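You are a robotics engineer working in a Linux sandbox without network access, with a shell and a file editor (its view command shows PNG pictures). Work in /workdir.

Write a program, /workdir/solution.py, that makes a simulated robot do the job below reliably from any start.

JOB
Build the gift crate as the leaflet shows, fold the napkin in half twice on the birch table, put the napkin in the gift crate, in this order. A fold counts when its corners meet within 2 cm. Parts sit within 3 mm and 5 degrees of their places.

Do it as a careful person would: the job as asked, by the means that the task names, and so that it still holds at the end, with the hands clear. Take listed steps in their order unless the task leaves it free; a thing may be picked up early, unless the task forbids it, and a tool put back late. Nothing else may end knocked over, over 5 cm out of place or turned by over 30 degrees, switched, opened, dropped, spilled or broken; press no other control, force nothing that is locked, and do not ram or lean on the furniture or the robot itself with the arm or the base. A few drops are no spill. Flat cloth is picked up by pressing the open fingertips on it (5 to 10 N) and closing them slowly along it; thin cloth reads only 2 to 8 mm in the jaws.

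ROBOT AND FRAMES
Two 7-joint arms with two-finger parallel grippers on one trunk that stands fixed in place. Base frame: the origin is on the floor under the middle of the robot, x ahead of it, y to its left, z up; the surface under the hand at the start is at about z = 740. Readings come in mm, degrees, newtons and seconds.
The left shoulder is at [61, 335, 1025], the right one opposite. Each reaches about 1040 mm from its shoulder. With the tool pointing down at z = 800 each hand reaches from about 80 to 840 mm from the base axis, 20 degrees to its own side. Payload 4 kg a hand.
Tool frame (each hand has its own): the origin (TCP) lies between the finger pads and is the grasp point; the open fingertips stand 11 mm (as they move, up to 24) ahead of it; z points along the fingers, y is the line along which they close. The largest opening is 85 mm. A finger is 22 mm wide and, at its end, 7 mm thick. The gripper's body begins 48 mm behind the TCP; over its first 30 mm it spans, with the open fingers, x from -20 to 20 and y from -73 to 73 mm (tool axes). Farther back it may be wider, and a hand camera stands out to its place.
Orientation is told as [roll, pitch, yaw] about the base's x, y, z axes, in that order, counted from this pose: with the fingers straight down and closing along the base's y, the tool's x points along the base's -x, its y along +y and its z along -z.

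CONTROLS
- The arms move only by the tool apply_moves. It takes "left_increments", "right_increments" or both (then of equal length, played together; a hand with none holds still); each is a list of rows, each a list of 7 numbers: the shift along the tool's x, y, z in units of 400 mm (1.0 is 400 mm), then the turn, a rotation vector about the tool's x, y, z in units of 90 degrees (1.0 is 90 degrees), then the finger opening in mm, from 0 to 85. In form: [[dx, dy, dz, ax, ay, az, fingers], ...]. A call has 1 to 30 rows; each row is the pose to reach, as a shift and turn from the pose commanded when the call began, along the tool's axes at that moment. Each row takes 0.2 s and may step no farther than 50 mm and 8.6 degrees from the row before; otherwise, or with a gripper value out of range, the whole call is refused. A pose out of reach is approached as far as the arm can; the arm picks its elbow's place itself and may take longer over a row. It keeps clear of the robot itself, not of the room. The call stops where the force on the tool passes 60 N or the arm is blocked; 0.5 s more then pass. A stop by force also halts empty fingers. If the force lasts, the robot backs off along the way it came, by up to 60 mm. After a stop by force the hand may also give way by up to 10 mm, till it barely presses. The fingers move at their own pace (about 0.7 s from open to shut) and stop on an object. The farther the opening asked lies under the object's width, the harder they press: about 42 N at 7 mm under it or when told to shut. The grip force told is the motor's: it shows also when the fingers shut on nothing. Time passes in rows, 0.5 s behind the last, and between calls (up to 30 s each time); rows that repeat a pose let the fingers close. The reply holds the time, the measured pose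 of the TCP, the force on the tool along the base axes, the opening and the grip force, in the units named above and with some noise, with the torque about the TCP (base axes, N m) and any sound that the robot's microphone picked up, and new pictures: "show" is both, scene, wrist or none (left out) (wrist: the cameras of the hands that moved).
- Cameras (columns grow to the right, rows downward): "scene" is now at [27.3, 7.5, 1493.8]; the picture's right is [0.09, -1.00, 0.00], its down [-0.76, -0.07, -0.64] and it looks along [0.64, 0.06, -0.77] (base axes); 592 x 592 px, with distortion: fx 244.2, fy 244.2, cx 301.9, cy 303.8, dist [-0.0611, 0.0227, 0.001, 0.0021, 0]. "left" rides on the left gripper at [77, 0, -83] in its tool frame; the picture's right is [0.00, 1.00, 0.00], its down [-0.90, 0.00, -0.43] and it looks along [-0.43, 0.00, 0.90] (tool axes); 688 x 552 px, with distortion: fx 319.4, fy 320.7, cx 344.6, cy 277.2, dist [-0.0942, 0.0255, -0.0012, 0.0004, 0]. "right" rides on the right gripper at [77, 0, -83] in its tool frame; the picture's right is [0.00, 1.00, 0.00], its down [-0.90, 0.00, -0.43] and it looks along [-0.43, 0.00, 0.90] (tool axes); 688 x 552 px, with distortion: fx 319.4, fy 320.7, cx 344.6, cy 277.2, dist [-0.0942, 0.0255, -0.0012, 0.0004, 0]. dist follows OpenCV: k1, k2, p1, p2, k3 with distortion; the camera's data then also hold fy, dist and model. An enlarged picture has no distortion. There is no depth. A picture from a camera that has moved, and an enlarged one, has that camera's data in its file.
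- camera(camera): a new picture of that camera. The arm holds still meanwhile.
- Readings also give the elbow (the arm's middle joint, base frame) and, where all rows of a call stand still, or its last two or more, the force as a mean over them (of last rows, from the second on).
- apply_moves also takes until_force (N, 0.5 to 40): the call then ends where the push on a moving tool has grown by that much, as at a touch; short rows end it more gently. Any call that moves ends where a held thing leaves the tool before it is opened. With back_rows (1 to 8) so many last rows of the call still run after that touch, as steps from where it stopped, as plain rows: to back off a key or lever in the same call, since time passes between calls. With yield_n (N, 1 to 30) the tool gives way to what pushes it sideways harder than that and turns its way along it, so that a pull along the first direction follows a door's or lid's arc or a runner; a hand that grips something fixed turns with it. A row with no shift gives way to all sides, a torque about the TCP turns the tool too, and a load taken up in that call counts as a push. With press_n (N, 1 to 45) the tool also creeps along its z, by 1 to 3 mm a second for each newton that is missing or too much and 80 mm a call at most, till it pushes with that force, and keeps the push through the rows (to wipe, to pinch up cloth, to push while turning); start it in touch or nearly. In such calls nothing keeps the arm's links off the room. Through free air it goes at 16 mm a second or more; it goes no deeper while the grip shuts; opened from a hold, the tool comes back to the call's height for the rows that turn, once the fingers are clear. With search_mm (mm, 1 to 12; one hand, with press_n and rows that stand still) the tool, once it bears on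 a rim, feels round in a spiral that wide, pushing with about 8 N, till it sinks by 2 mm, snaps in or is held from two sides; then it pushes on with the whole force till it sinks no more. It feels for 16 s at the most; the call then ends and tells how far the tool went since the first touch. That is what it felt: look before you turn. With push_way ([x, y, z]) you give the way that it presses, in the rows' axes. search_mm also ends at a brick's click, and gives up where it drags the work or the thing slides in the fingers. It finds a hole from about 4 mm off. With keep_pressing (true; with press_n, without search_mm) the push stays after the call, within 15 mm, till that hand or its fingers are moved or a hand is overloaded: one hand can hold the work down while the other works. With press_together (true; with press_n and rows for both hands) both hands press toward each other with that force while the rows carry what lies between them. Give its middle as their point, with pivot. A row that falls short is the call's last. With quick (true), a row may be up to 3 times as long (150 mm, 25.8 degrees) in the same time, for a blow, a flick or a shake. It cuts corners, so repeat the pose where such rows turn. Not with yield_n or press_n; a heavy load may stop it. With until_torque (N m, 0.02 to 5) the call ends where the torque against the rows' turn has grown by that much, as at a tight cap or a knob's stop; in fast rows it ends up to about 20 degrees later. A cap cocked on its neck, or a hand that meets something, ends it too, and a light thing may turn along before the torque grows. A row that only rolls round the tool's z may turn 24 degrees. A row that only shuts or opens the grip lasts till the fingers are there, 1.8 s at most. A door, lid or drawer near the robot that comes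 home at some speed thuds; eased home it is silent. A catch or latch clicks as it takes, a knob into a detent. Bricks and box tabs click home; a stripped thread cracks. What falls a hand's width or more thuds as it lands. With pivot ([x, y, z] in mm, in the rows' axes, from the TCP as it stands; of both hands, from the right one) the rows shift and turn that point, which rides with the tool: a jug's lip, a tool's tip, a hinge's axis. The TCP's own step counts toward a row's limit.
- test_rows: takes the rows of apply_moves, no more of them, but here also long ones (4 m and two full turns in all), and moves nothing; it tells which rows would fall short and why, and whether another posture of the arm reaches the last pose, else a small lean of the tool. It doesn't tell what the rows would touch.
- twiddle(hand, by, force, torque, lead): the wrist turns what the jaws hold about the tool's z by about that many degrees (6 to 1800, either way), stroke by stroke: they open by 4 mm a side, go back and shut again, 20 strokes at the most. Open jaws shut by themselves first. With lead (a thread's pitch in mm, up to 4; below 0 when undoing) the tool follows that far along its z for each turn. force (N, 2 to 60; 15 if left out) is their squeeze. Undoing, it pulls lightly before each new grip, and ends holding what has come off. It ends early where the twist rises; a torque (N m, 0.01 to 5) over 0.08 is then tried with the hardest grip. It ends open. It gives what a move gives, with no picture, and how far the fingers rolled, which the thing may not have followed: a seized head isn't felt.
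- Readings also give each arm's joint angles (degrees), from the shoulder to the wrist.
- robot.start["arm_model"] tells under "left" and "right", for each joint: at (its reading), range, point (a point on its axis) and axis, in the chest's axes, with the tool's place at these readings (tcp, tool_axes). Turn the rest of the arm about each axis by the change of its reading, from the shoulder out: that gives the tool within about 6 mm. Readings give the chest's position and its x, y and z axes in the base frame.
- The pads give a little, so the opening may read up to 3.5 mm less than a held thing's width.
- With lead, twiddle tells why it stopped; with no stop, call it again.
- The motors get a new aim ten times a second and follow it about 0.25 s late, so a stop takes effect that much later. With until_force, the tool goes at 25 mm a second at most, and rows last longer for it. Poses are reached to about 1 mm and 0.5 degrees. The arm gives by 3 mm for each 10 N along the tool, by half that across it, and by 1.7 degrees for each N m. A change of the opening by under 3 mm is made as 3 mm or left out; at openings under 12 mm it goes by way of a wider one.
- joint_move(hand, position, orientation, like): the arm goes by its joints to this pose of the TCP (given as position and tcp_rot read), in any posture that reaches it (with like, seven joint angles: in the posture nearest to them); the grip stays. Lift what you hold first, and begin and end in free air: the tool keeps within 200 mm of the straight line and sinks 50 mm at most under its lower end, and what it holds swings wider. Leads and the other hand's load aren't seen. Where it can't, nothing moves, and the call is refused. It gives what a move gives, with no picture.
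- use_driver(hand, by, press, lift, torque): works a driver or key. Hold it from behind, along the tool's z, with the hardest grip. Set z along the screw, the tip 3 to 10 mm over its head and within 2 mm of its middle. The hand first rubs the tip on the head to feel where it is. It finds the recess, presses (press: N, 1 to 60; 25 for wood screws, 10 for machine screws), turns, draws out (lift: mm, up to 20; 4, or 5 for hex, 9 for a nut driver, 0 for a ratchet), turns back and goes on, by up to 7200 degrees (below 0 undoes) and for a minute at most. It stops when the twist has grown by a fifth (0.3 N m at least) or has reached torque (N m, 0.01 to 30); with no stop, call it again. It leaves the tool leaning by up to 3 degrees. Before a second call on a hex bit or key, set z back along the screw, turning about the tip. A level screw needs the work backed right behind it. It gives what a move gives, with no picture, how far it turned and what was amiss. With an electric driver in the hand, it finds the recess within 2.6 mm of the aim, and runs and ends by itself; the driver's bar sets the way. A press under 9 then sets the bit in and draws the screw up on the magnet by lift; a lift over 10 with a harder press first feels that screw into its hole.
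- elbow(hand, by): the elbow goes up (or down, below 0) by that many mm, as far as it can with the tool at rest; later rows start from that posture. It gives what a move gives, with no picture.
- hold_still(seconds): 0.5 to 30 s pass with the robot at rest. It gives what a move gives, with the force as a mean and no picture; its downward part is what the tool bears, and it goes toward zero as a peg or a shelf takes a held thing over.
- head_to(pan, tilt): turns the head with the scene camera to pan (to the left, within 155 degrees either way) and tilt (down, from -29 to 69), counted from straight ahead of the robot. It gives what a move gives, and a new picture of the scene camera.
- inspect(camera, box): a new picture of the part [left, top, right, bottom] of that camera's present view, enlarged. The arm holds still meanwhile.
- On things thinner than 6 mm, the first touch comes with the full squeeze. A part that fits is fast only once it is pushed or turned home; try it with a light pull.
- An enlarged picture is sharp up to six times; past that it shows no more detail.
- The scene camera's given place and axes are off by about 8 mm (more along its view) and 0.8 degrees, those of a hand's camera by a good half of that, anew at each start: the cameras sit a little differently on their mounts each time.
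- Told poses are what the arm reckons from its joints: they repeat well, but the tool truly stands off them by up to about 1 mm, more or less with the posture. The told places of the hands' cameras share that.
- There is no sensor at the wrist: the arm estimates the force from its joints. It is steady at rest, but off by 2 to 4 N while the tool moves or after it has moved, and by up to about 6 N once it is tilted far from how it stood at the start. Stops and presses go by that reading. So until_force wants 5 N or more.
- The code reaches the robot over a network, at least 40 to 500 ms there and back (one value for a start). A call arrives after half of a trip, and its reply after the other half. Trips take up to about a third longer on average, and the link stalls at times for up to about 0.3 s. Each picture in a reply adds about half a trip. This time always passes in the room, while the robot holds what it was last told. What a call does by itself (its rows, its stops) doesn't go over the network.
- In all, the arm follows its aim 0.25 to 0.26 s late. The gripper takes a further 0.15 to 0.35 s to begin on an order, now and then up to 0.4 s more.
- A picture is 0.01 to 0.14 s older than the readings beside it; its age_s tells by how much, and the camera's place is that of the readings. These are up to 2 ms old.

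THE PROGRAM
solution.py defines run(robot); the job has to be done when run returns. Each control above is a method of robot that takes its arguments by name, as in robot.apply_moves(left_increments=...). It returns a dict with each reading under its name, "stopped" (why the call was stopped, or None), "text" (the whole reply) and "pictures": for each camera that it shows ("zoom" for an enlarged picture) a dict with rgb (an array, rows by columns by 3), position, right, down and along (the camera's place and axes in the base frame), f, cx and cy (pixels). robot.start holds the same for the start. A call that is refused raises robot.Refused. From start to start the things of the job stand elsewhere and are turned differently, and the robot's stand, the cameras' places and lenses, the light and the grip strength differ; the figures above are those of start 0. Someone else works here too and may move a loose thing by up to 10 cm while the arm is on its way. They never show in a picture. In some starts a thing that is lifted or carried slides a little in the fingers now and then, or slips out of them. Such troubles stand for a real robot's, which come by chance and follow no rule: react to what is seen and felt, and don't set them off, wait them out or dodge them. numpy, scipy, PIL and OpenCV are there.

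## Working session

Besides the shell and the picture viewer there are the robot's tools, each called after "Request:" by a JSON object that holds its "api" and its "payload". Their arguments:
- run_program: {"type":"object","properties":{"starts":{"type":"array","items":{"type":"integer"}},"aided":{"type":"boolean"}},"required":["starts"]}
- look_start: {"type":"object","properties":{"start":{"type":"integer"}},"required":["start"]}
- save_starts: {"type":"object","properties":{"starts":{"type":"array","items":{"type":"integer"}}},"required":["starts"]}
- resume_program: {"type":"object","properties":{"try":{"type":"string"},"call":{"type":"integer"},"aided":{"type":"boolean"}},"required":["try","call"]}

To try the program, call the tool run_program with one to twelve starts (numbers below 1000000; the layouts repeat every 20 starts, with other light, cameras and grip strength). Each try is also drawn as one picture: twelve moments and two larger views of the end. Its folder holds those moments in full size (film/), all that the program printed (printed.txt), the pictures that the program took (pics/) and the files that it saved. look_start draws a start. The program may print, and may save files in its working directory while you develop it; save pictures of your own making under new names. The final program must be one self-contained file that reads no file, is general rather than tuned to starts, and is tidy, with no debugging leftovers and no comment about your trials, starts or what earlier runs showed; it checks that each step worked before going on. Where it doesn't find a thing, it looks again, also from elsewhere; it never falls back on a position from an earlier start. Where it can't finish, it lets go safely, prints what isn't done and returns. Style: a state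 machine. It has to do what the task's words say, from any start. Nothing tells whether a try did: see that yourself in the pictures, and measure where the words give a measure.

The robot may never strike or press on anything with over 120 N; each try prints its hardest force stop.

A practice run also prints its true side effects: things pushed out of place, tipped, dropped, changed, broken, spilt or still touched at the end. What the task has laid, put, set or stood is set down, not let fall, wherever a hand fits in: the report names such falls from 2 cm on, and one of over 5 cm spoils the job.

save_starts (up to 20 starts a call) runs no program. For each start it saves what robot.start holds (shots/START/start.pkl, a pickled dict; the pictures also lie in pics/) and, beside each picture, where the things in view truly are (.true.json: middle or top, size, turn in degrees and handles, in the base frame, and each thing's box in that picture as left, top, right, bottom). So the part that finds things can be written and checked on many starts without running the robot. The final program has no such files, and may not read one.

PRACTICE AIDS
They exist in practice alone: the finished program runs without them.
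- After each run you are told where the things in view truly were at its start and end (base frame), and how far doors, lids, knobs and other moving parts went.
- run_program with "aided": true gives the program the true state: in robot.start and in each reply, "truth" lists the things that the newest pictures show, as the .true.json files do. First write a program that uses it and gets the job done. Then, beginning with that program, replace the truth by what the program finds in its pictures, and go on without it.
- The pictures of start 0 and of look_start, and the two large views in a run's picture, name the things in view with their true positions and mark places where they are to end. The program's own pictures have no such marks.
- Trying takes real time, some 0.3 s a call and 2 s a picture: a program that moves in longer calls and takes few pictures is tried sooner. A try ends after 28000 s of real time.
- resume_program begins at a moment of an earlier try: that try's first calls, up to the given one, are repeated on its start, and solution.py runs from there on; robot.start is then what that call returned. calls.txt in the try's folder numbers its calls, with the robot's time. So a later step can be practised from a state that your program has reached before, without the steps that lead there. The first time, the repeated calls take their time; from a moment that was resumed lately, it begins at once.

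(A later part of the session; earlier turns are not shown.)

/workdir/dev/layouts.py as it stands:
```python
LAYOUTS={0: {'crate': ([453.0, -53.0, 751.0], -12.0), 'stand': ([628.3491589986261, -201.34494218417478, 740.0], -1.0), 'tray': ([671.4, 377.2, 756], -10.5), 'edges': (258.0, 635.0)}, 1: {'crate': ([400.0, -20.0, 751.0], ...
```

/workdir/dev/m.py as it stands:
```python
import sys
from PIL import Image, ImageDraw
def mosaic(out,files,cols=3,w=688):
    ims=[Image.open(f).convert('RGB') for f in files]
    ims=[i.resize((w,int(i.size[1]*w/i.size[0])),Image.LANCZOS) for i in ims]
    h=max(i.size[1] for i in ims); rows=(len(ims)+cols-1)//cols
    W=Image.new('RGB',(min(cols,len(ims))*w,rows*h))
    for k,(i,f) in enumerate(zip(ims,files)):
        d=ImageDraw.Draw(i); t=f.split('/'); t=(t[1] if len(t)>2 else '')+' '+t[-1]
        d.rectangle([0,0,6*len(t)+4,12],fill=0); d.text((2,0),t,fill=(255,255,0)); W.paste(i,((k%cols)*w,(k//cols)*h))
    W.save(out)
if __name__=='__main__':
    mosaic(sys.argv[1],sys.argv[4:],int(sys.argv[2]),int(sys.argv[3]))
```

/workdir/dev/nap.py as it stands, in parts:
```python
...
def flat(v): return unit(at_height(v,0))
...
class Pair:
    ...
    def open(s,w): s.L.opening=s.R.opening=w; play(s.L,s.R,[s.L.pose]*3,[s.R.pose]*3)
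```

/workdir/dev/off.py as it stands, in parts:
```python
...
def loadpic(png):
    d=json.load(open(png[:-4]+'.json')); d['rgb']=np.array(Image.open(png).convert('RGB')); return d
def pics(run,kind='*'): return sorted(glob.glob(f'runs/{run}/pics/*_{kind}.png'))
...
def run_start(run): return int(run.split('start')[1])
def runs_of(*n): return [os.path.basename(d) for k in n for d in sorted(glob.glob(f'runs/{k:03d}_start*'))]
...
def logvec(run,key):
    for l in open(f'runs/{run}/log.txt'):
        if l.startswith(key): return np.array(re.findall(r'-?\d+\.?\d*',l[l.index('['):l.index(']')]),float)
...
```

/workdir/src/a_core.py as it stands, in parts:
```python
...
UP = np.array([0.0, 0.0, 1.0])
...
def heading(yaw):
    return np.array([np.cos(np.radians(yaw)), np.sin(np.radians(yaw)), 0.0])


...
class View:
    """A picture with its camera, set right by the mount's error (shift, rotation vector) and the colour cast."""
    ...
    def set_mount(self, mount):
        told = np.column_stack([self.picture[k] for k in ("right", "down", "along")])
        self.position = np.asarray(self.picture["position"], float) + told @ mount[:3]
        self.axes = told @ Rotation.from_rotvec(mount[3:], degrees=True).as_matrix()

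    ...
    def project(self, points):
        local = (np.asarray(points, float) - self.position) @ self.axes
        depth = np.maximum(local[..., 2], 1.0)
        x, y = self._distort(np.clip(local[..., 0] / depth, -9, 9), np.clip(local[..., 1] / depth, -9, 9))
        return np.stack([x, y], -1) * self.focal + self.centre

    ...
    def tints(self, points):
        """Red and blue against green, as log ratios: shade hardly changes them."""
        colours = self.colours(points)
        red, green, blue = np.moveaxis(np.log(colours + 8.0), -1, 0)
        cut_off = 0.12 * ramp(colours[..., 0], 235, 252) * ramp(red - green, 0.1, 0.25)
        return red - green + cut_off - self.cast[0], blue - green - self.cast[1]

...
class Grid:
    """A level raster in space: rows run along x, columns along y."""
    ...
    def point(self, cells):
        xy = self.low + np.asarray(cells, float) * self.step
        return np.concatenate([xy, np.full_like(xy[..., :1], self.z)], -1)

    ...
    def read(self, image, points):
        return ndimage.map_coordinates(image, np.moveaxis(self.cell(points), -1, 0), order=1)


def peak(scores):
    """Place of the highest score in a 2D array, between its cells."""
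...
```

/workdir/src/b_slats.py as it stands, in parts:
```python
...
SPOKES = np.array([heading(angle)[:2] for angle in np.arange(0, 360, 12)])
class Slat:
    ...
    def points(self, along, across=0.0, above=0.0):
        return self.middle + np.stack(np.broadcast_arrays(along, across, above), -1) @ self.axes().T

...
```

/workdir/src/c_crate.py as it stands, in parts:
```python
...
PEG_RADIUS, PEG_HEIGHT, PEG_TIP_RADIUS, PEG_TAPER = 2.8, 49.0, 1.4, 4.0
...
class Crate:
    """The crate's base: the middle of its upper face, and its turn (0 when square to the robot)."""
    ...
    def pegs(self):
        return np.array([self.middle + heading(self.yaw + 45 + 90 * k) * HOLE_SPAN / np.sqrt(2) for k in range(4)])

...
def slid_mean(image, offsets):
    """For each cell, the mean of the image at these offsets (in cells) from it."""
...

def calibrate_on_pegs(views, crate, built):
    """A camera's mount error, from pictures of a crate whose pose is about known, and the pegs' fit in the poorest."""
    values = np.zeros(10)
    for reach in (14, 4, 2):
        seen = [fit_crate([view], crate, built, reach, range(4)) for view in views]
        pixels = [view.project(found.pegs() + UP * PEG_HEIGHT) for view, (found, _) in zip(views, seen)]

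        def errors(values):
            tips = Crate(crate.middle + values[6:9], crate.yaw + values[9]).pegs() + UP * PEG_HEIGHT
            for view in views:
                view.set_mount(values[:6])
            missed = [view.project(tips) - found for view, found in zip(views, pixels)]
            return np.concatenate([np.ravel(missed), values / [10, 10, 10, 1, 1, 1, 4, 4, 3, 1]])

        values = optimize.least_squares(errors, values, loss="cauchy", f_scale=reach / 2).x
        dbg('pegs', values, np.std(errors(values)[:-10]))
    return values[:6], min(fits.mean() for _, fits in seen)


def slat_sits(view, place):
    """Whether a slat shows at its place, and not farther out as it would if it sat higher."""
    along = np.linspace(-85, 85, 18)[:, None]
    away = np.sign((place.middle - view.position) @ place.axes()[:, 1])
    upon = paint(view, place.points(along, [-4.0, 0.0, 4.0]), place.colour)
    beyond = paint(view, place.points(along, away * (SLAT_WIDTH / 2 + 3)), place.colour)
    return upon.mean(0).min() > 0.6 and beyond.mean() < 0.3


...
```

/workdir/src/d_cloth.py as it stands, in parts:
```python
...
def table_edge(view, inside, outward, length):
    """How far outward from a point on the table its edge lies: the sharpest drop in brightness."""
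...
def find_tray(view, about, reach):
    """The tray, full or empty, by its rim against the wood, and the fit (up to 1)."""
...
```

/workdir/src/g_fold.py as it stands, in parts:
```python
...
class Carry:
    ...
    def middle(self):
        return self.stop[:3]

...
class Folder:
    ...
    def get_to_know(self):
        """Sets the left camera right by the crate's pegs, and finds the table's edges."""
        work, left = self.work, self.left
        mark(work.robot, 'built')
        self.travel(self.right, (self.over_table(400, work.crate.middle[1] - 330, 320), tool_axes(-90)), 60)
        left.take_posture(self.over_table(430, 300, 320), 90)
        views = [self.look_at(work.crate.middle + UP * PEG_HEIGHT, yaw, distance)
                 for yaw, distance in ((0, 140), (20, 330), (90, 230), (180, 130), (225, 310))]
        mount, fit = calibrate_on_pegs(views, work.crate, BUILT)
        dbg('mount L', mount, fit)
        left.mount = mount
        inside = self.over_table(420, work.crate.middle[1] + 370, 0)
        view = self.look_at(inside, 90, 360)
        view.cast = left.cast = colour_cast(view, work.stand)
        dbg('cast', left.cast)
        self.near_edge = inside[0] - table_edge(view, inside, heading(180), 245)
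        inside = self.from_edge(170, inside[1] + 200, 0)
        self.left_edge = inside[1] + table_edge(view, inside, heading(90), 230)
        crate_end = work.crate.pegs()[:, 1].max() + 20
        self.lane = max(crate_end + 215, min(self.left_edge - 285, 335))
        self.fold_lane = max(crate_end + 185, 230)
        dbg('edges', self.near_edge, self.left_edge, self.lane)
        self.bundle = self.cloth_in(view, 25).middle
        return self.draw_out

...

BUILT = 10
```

```bash
cd /workdir; for s in 104 105 121 132 138; do for r in 083 084; do echo -n "$r $s: "; grep -h -E "^(mount L|edges)" runs/${r}_start$s/log.txt | tr '\n' ' ' | cut -c1-130; echo; done; done; for s in 102 109 114 107; do echo -n "$s: "; grep -h -E "^(mount L|edges)" runs/084_start$s/log.txt | tr '\n' ' '| cut -c1-130; echo; grep -h ^pegs runs/084_start$s/log.txt | tail -1; done; rm -f v/a.png; python3 dev/m.py v/a.png 3 520 $(ls runs/084_start114/pics/*left.png | sed -n 2,7p)
```

```text
083 104: mount L [-2.46 -1.8  -0.32 -0.17 -0.17  0.26] 0.21846069395542145 edges 207.0 580.0 295.0 

084 104: mount L [-13.37  -5.9   -1.33  -1.3    0.12   2.4 ] 0.1587636200711131 edges 208.0 594.6393925925881 309.63939259258814 

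083 105: mount L [-3.33  7.96  3.96  0.03 -0.59  0.18] 0.2764646112918854 edges 201.0 594.0 309.0 

084 105: mount L [-0.41  3.85  2.63 -0.41  0.08 -0.55] 0.1573343724012375 edges 194.0 595.3008253484443 310.3008253484443 

083 121: mount L [4.45 0.61 0.41 0.03 0.12 0.07] 0.3865552619099617 edges 203.0 690.0 344.8623519113203 

084 121: mount L [ 5.75 -0.89 -0.51 -0.19 -0.01 -0.05] 0.2350564794614911 edges 203.0 690.7108456955926 344.7915527297776 

083 132: mount L [-2.25  0.   -3.72  0.19  0.68  0.42] 0.3342924229800701 edges 253.0 537.0 252.0 

084 132: mount L [-5.98 -1.95  0.71  0.21  1.    0.91] 0.24425880517810583 edges 255.0 531.2136644060777 246.21366440607767 

083 138: mount L [-3.29  5.56 -7.8  -0.2  -0.24 -0.02] 0.28406039997935295 edges 304.0 543.0 258.0 

084 138: mount L [-3.35  3.59 -4.59 -0.22 -0.23 -0.11] 0.4258784460835159 edges 305.0 539.8245866147603 254.82458661476028 

102: mount L [-4.58 -1.34  1.61 -0.49  0.8   1.11] 0.19402083940804005 edges 204.0 686.1715298864344 335.4927845366302 

pegs [-4.58 -1.34  1.61 -0.49  0.8   1.11  0.37  0.91  0.04  0.24] 1.0711002215361294
109: mount L [-8.63  2.11 -6.3   0.5  -0.14  0.92] 0.13050401158398017 edges 253.0 545.187896601082 260.187896601082 

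pegs [-8.63  2.11 -6.3   0.5  -0.14  0.92  0.52  0.64  0.76  0.35] 1.3347587996748083
114: mount L [-14.09  -8.94 -12.77  -1.28   1.87   0.9 ] 0.05531500652432442 edges 294.0 557.6015335437769 272.6015335437769 

pegs [-14.09  -8.94 -12.77  -1.28   1.87   0.9    0.26   1.27   0.43   0.21] 1.569568009356894
107: mount L [ -6.72 -11.66  -1.35  -2.    -0.1    2.07] 0.15700794383883476 edges 215.0 545.5545412327115 260.5545412327115 

pegs [ -6.72 -11.66  -1.35  -2.    -0.1    2.07  -1.09   0.29   0.49   0.49] 1.4440278916318363
```

View /workdir/v/a.png

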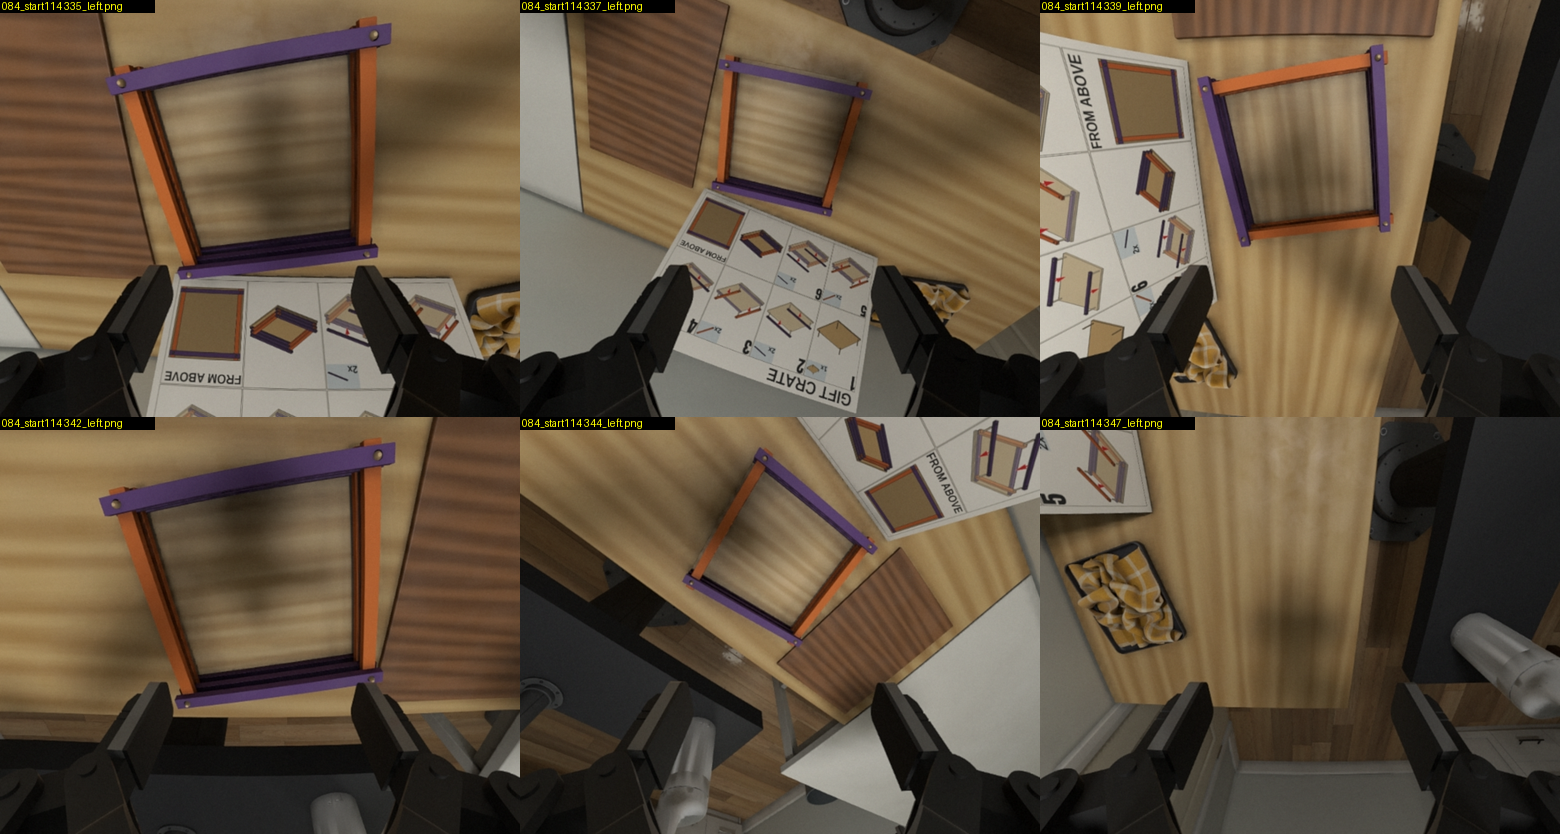

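```bash
cd /workdir; cat src/b_slats.py
```

```text
# ---------------------------------------------------------------- seeing slats

SLAT_LENGTH, SLAT_WIDTH, SLAT_HEIGHT = 235.0, 14.0, 9.0
HOLE_RADIUS, HOLE_SPAN = 3.8, 208.0
BOARD_HEIGHT = 8.0
SPOKES = np.array([heading(angle)[:2] for angle in np.arange(0, 360, 12)])


class Slat:
    """A slat, given by the middles of its two holes on the upper face."""

    def __init__(self, colour, holes):
        self.colour, self.holes = colour, np.array(holes, float)
        self.middle = self.holes.mean(0)
        self.along = unit(self.holes[1] - self.holes[0])

    def axes(self, up=UP):
        """Columns: along the slat, across it, and out of its upper face."""
        across = unit(np.cross(up, self.along))
        return np.column_stack([self.along, across, np.cross(self.along, across)])

    def points(self, along, across=0.0, above=0.0):
        return self.middle + np.stack(np.broadcast_arrays(along, across, above), -1) @ self.axes().T

    def reversed(self):
        return Slat(self.colour, self.holes[::-1])

    def gap_to(self, points):
        """Level distance from points to the slat's outline."""
        offset = np.asarray(points)[..., :2] - self.middle[:2]
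        along = unit(self.along[:2])
        return np.hypot(np.maximum(abs(offset @ along) - SLAT_LENGTH / 2, 0),
                        np.maximum(abs(offset @ [-along[1], along[0]]) - SLAT_WIDTH / 2, 0))


def paint(view, points, colour):
    """How surely (0 to 1) the points show a slat's colour."""
    red, blue = view.tints(points)
    if colour == "purple":
        sure = ramp(blue, 0.15, 0.3) * ramp(red, -0.02, 0.08)
    else:
        sure = ramp(red, 0.34, 0.43) * ramp(blue, -0.18, -0.3)
    return sure * view.shows(points)


def silhouettes(view, slats):
    """The pixels that these slats cover, with a margin."""
    mask = np.zeros((view.height, view.width), np.float32)
    box = np.array(list(itertools.product((-SLAT_LENGTH / 2 - 3, SLAT_LENGTH / 2 + 3),
                                          (-SLAT_WIDTH / 2 - 3, SLAT_WIDTH / 2 + 3), (-SLAT_HEIGHT, 0))))
    for slat in slats:
        for shares in np.linspace([-1, -0.75], [0.75, 1], 8):
            piece = slat.points(np.where(box[:, 0] < 0, *shares) * abs(box[:, 0]), box[:, 1], box[:, 2])
            cv2.fillConvexPoly(mask, cv2.convexHull(np.round(view.project(piece)).astype(np.int32)), 1)
    return mask


def find_slats(view, grid, built=(), colours=("purple", "orange")):
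    """Rough poses of the loose slats, taken to lie at the grid's level: bars of their colour and size."""
    found = []
    for colour in colours:
        known = silhouettes(view, [slat for slat in built if slat.colour == colour])
        mask = paint(view, grid.points, colour) * (1 - sample(known, view.project(grid.points)))
        points, weights = grid.points[mask > 0.5][:, :2], mask[mask > 0.5] * grid.step ** 2
        while len(points) >= 50:
            fill, middle, along = best_bar(points, weights)
            if fill < 0.55:
                break
            across = np.array([-along[1], along[0]])
            lengthwise, sideways = (points - middle) @ along, (points - middle) @ across
            inside = (abs(lengthwise) < SLAT_LENGTH / 2 + 25) & (abs(sideways) < SLAT_WIDTH / 2 + 5)
            ends = np.percentile(lengthwise[inside], [5.5, 94.5])
            if ends[1] - ends[0] > 0.65 * HOLE_SPAN:
                line = np.polyfit(lengthwise[inside], sideways[inside], 1)
                found.append(Slat(colour, [at_height(middle + along * end + across * np.polyval(line, end), grid.z)
                                           for end in ends]))
            points, weights = points[~inside], weights[~inside]
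    return found


def best_bar(points, weights):
    """The place of a slat-sized bar that covers most of the points: share filled, middle, direction."""
    best = (0.0, None, None)
    box = (int(SLAT_LENGTH / 5), int(SLAT_WIDTH / 2))
    for yaw in np.arange(0, 180, 2.0):
        axes = np.array([heading(yaw)[:2] / 5, heading(yaw + 90)[:2] / 2])
        local = points @ axes.T
        low = local.min(0) - 2
        cells = np.round(local - low).astype(int)
        shape = cells.max(0) + 3
        counts = np.bincount(cells[:, 0] * shape[1] + cells[:, 1], weights, shape[0] * shape[1]).reshape(shape)
        fill = cv2.blur(counts, box[::-1], borderType=cv2.BORDER_CONSTANT) / 10
        if fill.max() > best[0]:
            cell = np.unravel_index(np.argmax(fill), fill.shape)
            best = (float(fill.max()), np.linalg.solve(axes, cell + low), heading(yaw)[:2])
    return best


def see_hole(view, colour, guess, reach, normal=UP):
    """Pixel of the middle of a slat's hole that lies within reach (mm) of a guess, or None."""
    if not view.shows(guess, 8):
        return None
    first = unit(np.cross(normal, [0.3, 1.0, 0.0]))
    second = np.cross(normal, first)
    spokes = SPOKES @ np.array([first, second])
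    shift = np.zeros(2)
    for span, step in ((np.ceil(reach / view.mm_per_pixel(guess)), 1.0), (1.5, 0.25)):
        fits = view.outline_fit(guess + HOLE_RADIUS * spokes, np.cross(normal, spokes),
                                shift + square_of_shifts(span, step), 0.15)
        shift = shift - span + peak(fits) * step
    pixel = view.project(guess) + shift
    ray = view.ray(pixel)
    middle = view.position + ray * ((guess - view.position) @ normal) / (ray @ normal)
    painted = paint(view, middle + (HOLE_RADIUS + 2) * spokes, colour).mean()
    return pixel if fits.max() > 0.17 and painted > 0.65 else None


def calibrate(views, slats):
    """The camera's mount error and the holes' true places, from the same holes seen from several poses."""
    guesses = np.array([hole for slat in slats for hole in slat.holes])
    colours = [slat.colour for slat in slats for _ in slat.holes]
    mount, places = np.zeros(6), guesses.copy()
    for reach in (12, 4):
        seen = [(v, h, see_hole(view, colours[h], places[h], reach))
                for v, view in enumerate(views) for h in range(len(places))]
        seen = [entry for entry in seen if entry[2] is not None]
        in_view, of_hole, pixels = (np.array(column) for column in zip(*seen))

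        def errors(values):
            holes = values[6:].reshape(-1, 3)
            missed = np.zeros_like(pixels)
            for v, view in enumerate(views):
                view.set_mount(values[:6])
                missed[in_view == v] = view.project(holes[of_hole[in_view == v]]) - pixels[in_view == v]
            spans = np.linalg.norm(holes[::2] - holes[1::2], axis=1) - HOLE_SPAN
            return np.concatenate([missed.ravel(), spans, values[:6] / [8, 8, 8, 1, 1, 1],
                                   (holes - guesses).ravel() / 60])

        fit = optimize.least_squares(errors, np.concatenate([mount, places.ravel()]), loss="cauchy",
                                     f_scale=reach / 6, max_nfev=40)
        mount, places = fit.x[:6], fit.x[6:].reshape(-1, 3)
        missed = np.linalg.norm(errors(fit.x)[:pixels.size].reshape(-1, 2), axis=1)
    good = np.bincount(of_hole[missed < 1.5], minlength=len(places)) >= 3
    return mount, places[good]


def measure_slat(sightings):
    """A slat's exact pose from (view, rough pose in that view) pairs, or None."""
    first = sightings[0][1]
    seen = []
    for view, slat in sightings:
        for end, guess in enumerate(slat.holes if slat.along @ first.along > 0 else slat.holes[::-1]):
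            pixel = see_hole(view, slat.colour, guess, 8)
            if pixel is not None:
                seen.append((view, end, pixel))
    if len(seen) < 3:
        return None

    def errors(values):
        holes = values.reshape(2, 3)
        return np.concatenate([view.project(holes[end]) - pixel for view, end, pixel in seen]
                              + [[3 * (dist(*holes) - HOLE_SPAN), (holes[0, 2] - holes[1, 2]) / 15]])

    fit = optimize.least_squares(errors, first.holes.ravel())
    return Slat(first.colour, fit.x.reshape(2, 3)) if abs(fit.fun[:-1]).max() < 2.5 else None


def centre_line(view, pose, colour):
    """Points in the tool's frame on the held slat's upper face: its apparent width tells how far off it is."""
    position, axes = pose
    camera = (view.position - position) @ axes
    across = np.arange(-18, 18, 0.1)
    centres = []
    for station in (*np.arange(-105, -54, 4.0), *np.arange(22, 99, 5.0)):
        scan = np.stack(np.broadcast_arrays(station + np.linspace(-2, 2, 5)[:, None], across, 17.0), -1)
        scan = position + scan @ axes.T
        runs, _ = ndimage.label(paint(view, scan, colour).mean(0) > 0.5)
        run = np.flatnonzero(runs == runs[len(runs) // 2])
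        half = int(22 * view.mm_per_pixel(scan[2, len(runs) // 2]))
        if not runs[len(runs) // 2] or run[0] < half or run[-1] >= len(runs) - half or len(run) < 70:
            continue
        colours, edges = view.colours(scan).mean(0), []
        for k in run[[0, -1]]:
            window = colours[k - half:k + half + 1]
            slope = np.maximum(np.gradient(window @ (window[-1] - window[0])), 0)
            edges.append(np.average(across[k - half:k + half + 1], weights=slope ** 3 + 1e-9))
        centres.append(camera + ([station, np.mean(edges), 17.0] - camera) * SLAT_WIDTH / (edges[1] - edges[0]))
    centres = np.reshape(centres, (-1, 3))
    near = centres[centres[:, 0] > 0]
    return centres[abs(centres[:, 1] - np.median(near[:, 1])) < 1.0] if len(near) else near


def see_held_slat(view, pose, expected):
    """The held slat in the tool's frame, and whether its hole by the camera showed. None if it is not seen."""
    position, axes = pose
    centres = centre_line(view, pose, expected.colour)
    if len(centres) < 8:
        return None
    x, y, z = centres.T
    aside, down = (stats.theilslopes(v, x, method="joint") for v in (y, z))
    tilt = np.sign(down.slope) * max(0.0, abs(down.slope) - 0.015)
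    along = unit([1.0, aside.slope, tilt])
    root = np.array([0.0, aside.intercept, down.intercept + (down.slope - tilt) * 70])
    face = axes @ Slat(expected.colour, [root, root + along]).axes(-UP)
    guesses = position + (root + along * np.arange(40.0, 104.0)[:, None]) @ axes.T
    rims = [view.outline_fit(guess + HOLE_RADIUS * SPOKES @ face.T[:2], SPOKES @ [face[:, 1], -face[:, 0]],
                             np.zeros(2), 0.15) for guess in guesses]
    guess = guesses[np.argmax(rims)]
    pixel = see_hole(view, expected.colour, guess, 2, face[:, 2])
    if pixel is None:
        near = root + along * expected.holes[1, 0]
    else:
        ray = view.ray(pixel)
        hole = view.position + ray * ((guess - view.position) @ face[:, 2]) / (ray @ face[:, 2])
        near = root + along * (((hole - position) @ axes - root) @ along)
    return Slat(expected.colour, [near - along * HOLE_SPAN, near]), pixel is not None
```

```bash
cd /workdir; python3 - <<'E'
s=open('src/c_crate.py').read()
a=s.index('def calibrate_on_pegs'); b=s.index('def slat_sits')
open('keep/calib_pegs.py','w').write(s[a:b].replace('def calibrate_on_pegs(views, crate, built)','def calibrate_on_pegs(views, crate, built=0)'))
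s=s[:a]+'''def see_peg_tip(view, guess, reach):
    """Pixel of the pale spot that a peg's tip makes in the finished crate's upper slat."""
    grid = Grid(guess - reach - 8, guess + reach + 8, guess[2], 0.5)
    purple = np.clip(view.tints(grid.points)[1], -0.2, 0.5)
    round_it = np.min([slid_mean(purple, arc * 5.5 / grid.step) for arc in np.split(SPOKES, 5)], 0)
    spots = round_it - ndimage.gaussian_filter(purple, 1.5 / grid.step)
    rough = grid.point(peak(spots))
    weights = np.maximum(round_it.flat[spots.argmax()] - purple, 0) * (np.linalg.norm(grid.points - rough, axis=-1) < 4.5)
    return view.project(np.average(grid.points.reshape(-1, 3), 0, weights.ravel() + 1e-9))


def calibrate_on_pegs(views, crate):
    """A camera's mount error from pictures of the finished crate, and how far (pixels) the pegs then stray."""
    values = np.zeros(10)

    def tips(values):
        return Crate(crate.middle + values[6:9], crate.yaw + values[9]).pegs() + UP * (PEG_HEIGHT - 2.5)

    for reach in (18, 5):
        pixels = np.array([[see_peg_tip(view, tip, reach) for tip in tips(values)] for view in views])

        def errors(values):
            for view in views:
                view.set_mount(values[:6])
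            missed = [view.project(tips(values)) for view in views] - pixels
            return np.concatenate([missed.ravel(), values / [15, 15, 15, 2, 2, 2, 3, 3, 2, 1]])

        values = optimize.least_squares(errors, values, loss="cauchy", f_scale=reach / 8).x
    dbg('pegs', values)
    return values[:6], float(np.percentile(abs(errors(values)[:-10]), 75))


'''+s[b:]
open('src/c_crate.py','w').write(s)
s=open('src/g_fold.py').read()
s=s.replace("work.crate, BUILT)","work.crate)").replace("\nBUILT = 10\n","")
open('src/g_fold.py','w').write(s)
E
cat > dev/t16.py <<'E'
exec(open('dev/off.py').read())
exec(open('dev/layouts.py').read())
def dbg(*a): print(*a,end=' | ')
for r in runs_of(84):
    L=open(f'runs/{r}/log.txt').read()
    if 'edges' not in L: continue
    m=re.findall(r'\ncrate(?: zoom)? \[(.*?)\] (\S+)',L)[-1]; crate=Crate([float(x) for x in m[0].split()],float(m[1]))
    P=pics(r,'left'); V=[View(loadpic(p)) for p in P[1:6]]; print(r[4:],end=' ')
    mount,fit=calibrate_on_pegs(V,crate); print(round(fit,2),end=' ')
    S=LAYOUTS[run_start(r)%20]; cast=logvec(r,'cast'); v=View(loadpic(P[6]),mount,cast)
    inside=np.array([420,crate.middle[1]+370,740.]); near=420-table_edge(v,inside,heading(180),245); inside=np.array([near+170,inside[1]+200,740.]); le=inside[1]+table_edge(v,inside,heading(90),230)
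    print('edges',near-S['edges'][0],round(le-S['edges'][1]),end=' ')
    v=View(loadpic(P[7]),mount,cast); t,fit=find_tray(v,np.array(S['tray'][0]),25); print('tray',(t.middle-S['tray'][0])[:2],round(t.yaw-S['tray'][1],1))
E
python3 dev/t16.py
```

```text
start102 pegs [ 2.62  2.23 -4.32 -0.29  0.3   0.05  0.46  1.01 -0.11  0.02] | 0.37 edges -6.0 3 tray [ 0.25 -0.34] -1.4
start104 pegs [-0.82  2.38 -9.27 -0.21 -0.36 -0.21 -0.26  0.79 -0.1  -0.01] | 0.19 edges -5.0 4 tray [ 0.79 -0.22] -0.5
start105 pegs [-3.31  4.66  8.53 -0.11 -0.56  0.25  1.34 -0.1   0.04  0.11] | 0.29 edges -5.0 5 tray [0.53 0.41] -0.9
start107 pegs [ -1.59   0.04 -10.18  -0.36   0.42   0.44   0.13  -1.48  -0.19   0.05] | 0.4 edges -4.0 4 tray [ 1.81 -1.07] -0.8
start109 pegs [ 1.14 -1.43  1.7   0.28 -0.7  -0.02  0.25  0.9  -0.04  0.13] | 0.32 edges -4.0 4 tray [ 0.4  -0.75] -1.2
start111 pegs [ 1.5   4.26  1.44 -0.29 -0.34  0.32  1.03 -0.14 -0.44  0.11] | 1.0 edges -5.0 6 tray [ 0.83 -1.01] 0.0
start114 pegs [-0.41 -3.58  6.08 -0.15 -0.24 -0.09  1.07 -0.48 -0.29 -0.03] | 0.42 edges -3.0 6 tray [ 1.8  -0.16] -0.3
start117 pegs [-0.29  0.62 -2.07 -0.54 -0.01  0.18  0.95 -1.12 -0.04  0.02] | 0.41 edges -4.0 2 tray [ 1.26 -1.5 ] -0.7
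start121 pegs [ 5.   -0.91  1.13 -0.1   0.06  0.02  0.99  0.12  0.04  0.07] | 0.36 edges -4.0 4 tray [ 1.78 -0.9 ] -1.1
start132 pegs [-0.72  0.74 -4.64  0.22  0.42  0.53  1.52 -0.39 -0.71 -0.02] | 0.76 edges -5.0 3 tray [ 1.16 -1.39] 0.0
start138 pegs [-3.23  3.92 -5.51 -0.21 -0.23 -0.16  1.22  1.03  0.01  0.02] | 0.43 edges -3.0 5 tray [1.81 0.12] -0.1
```

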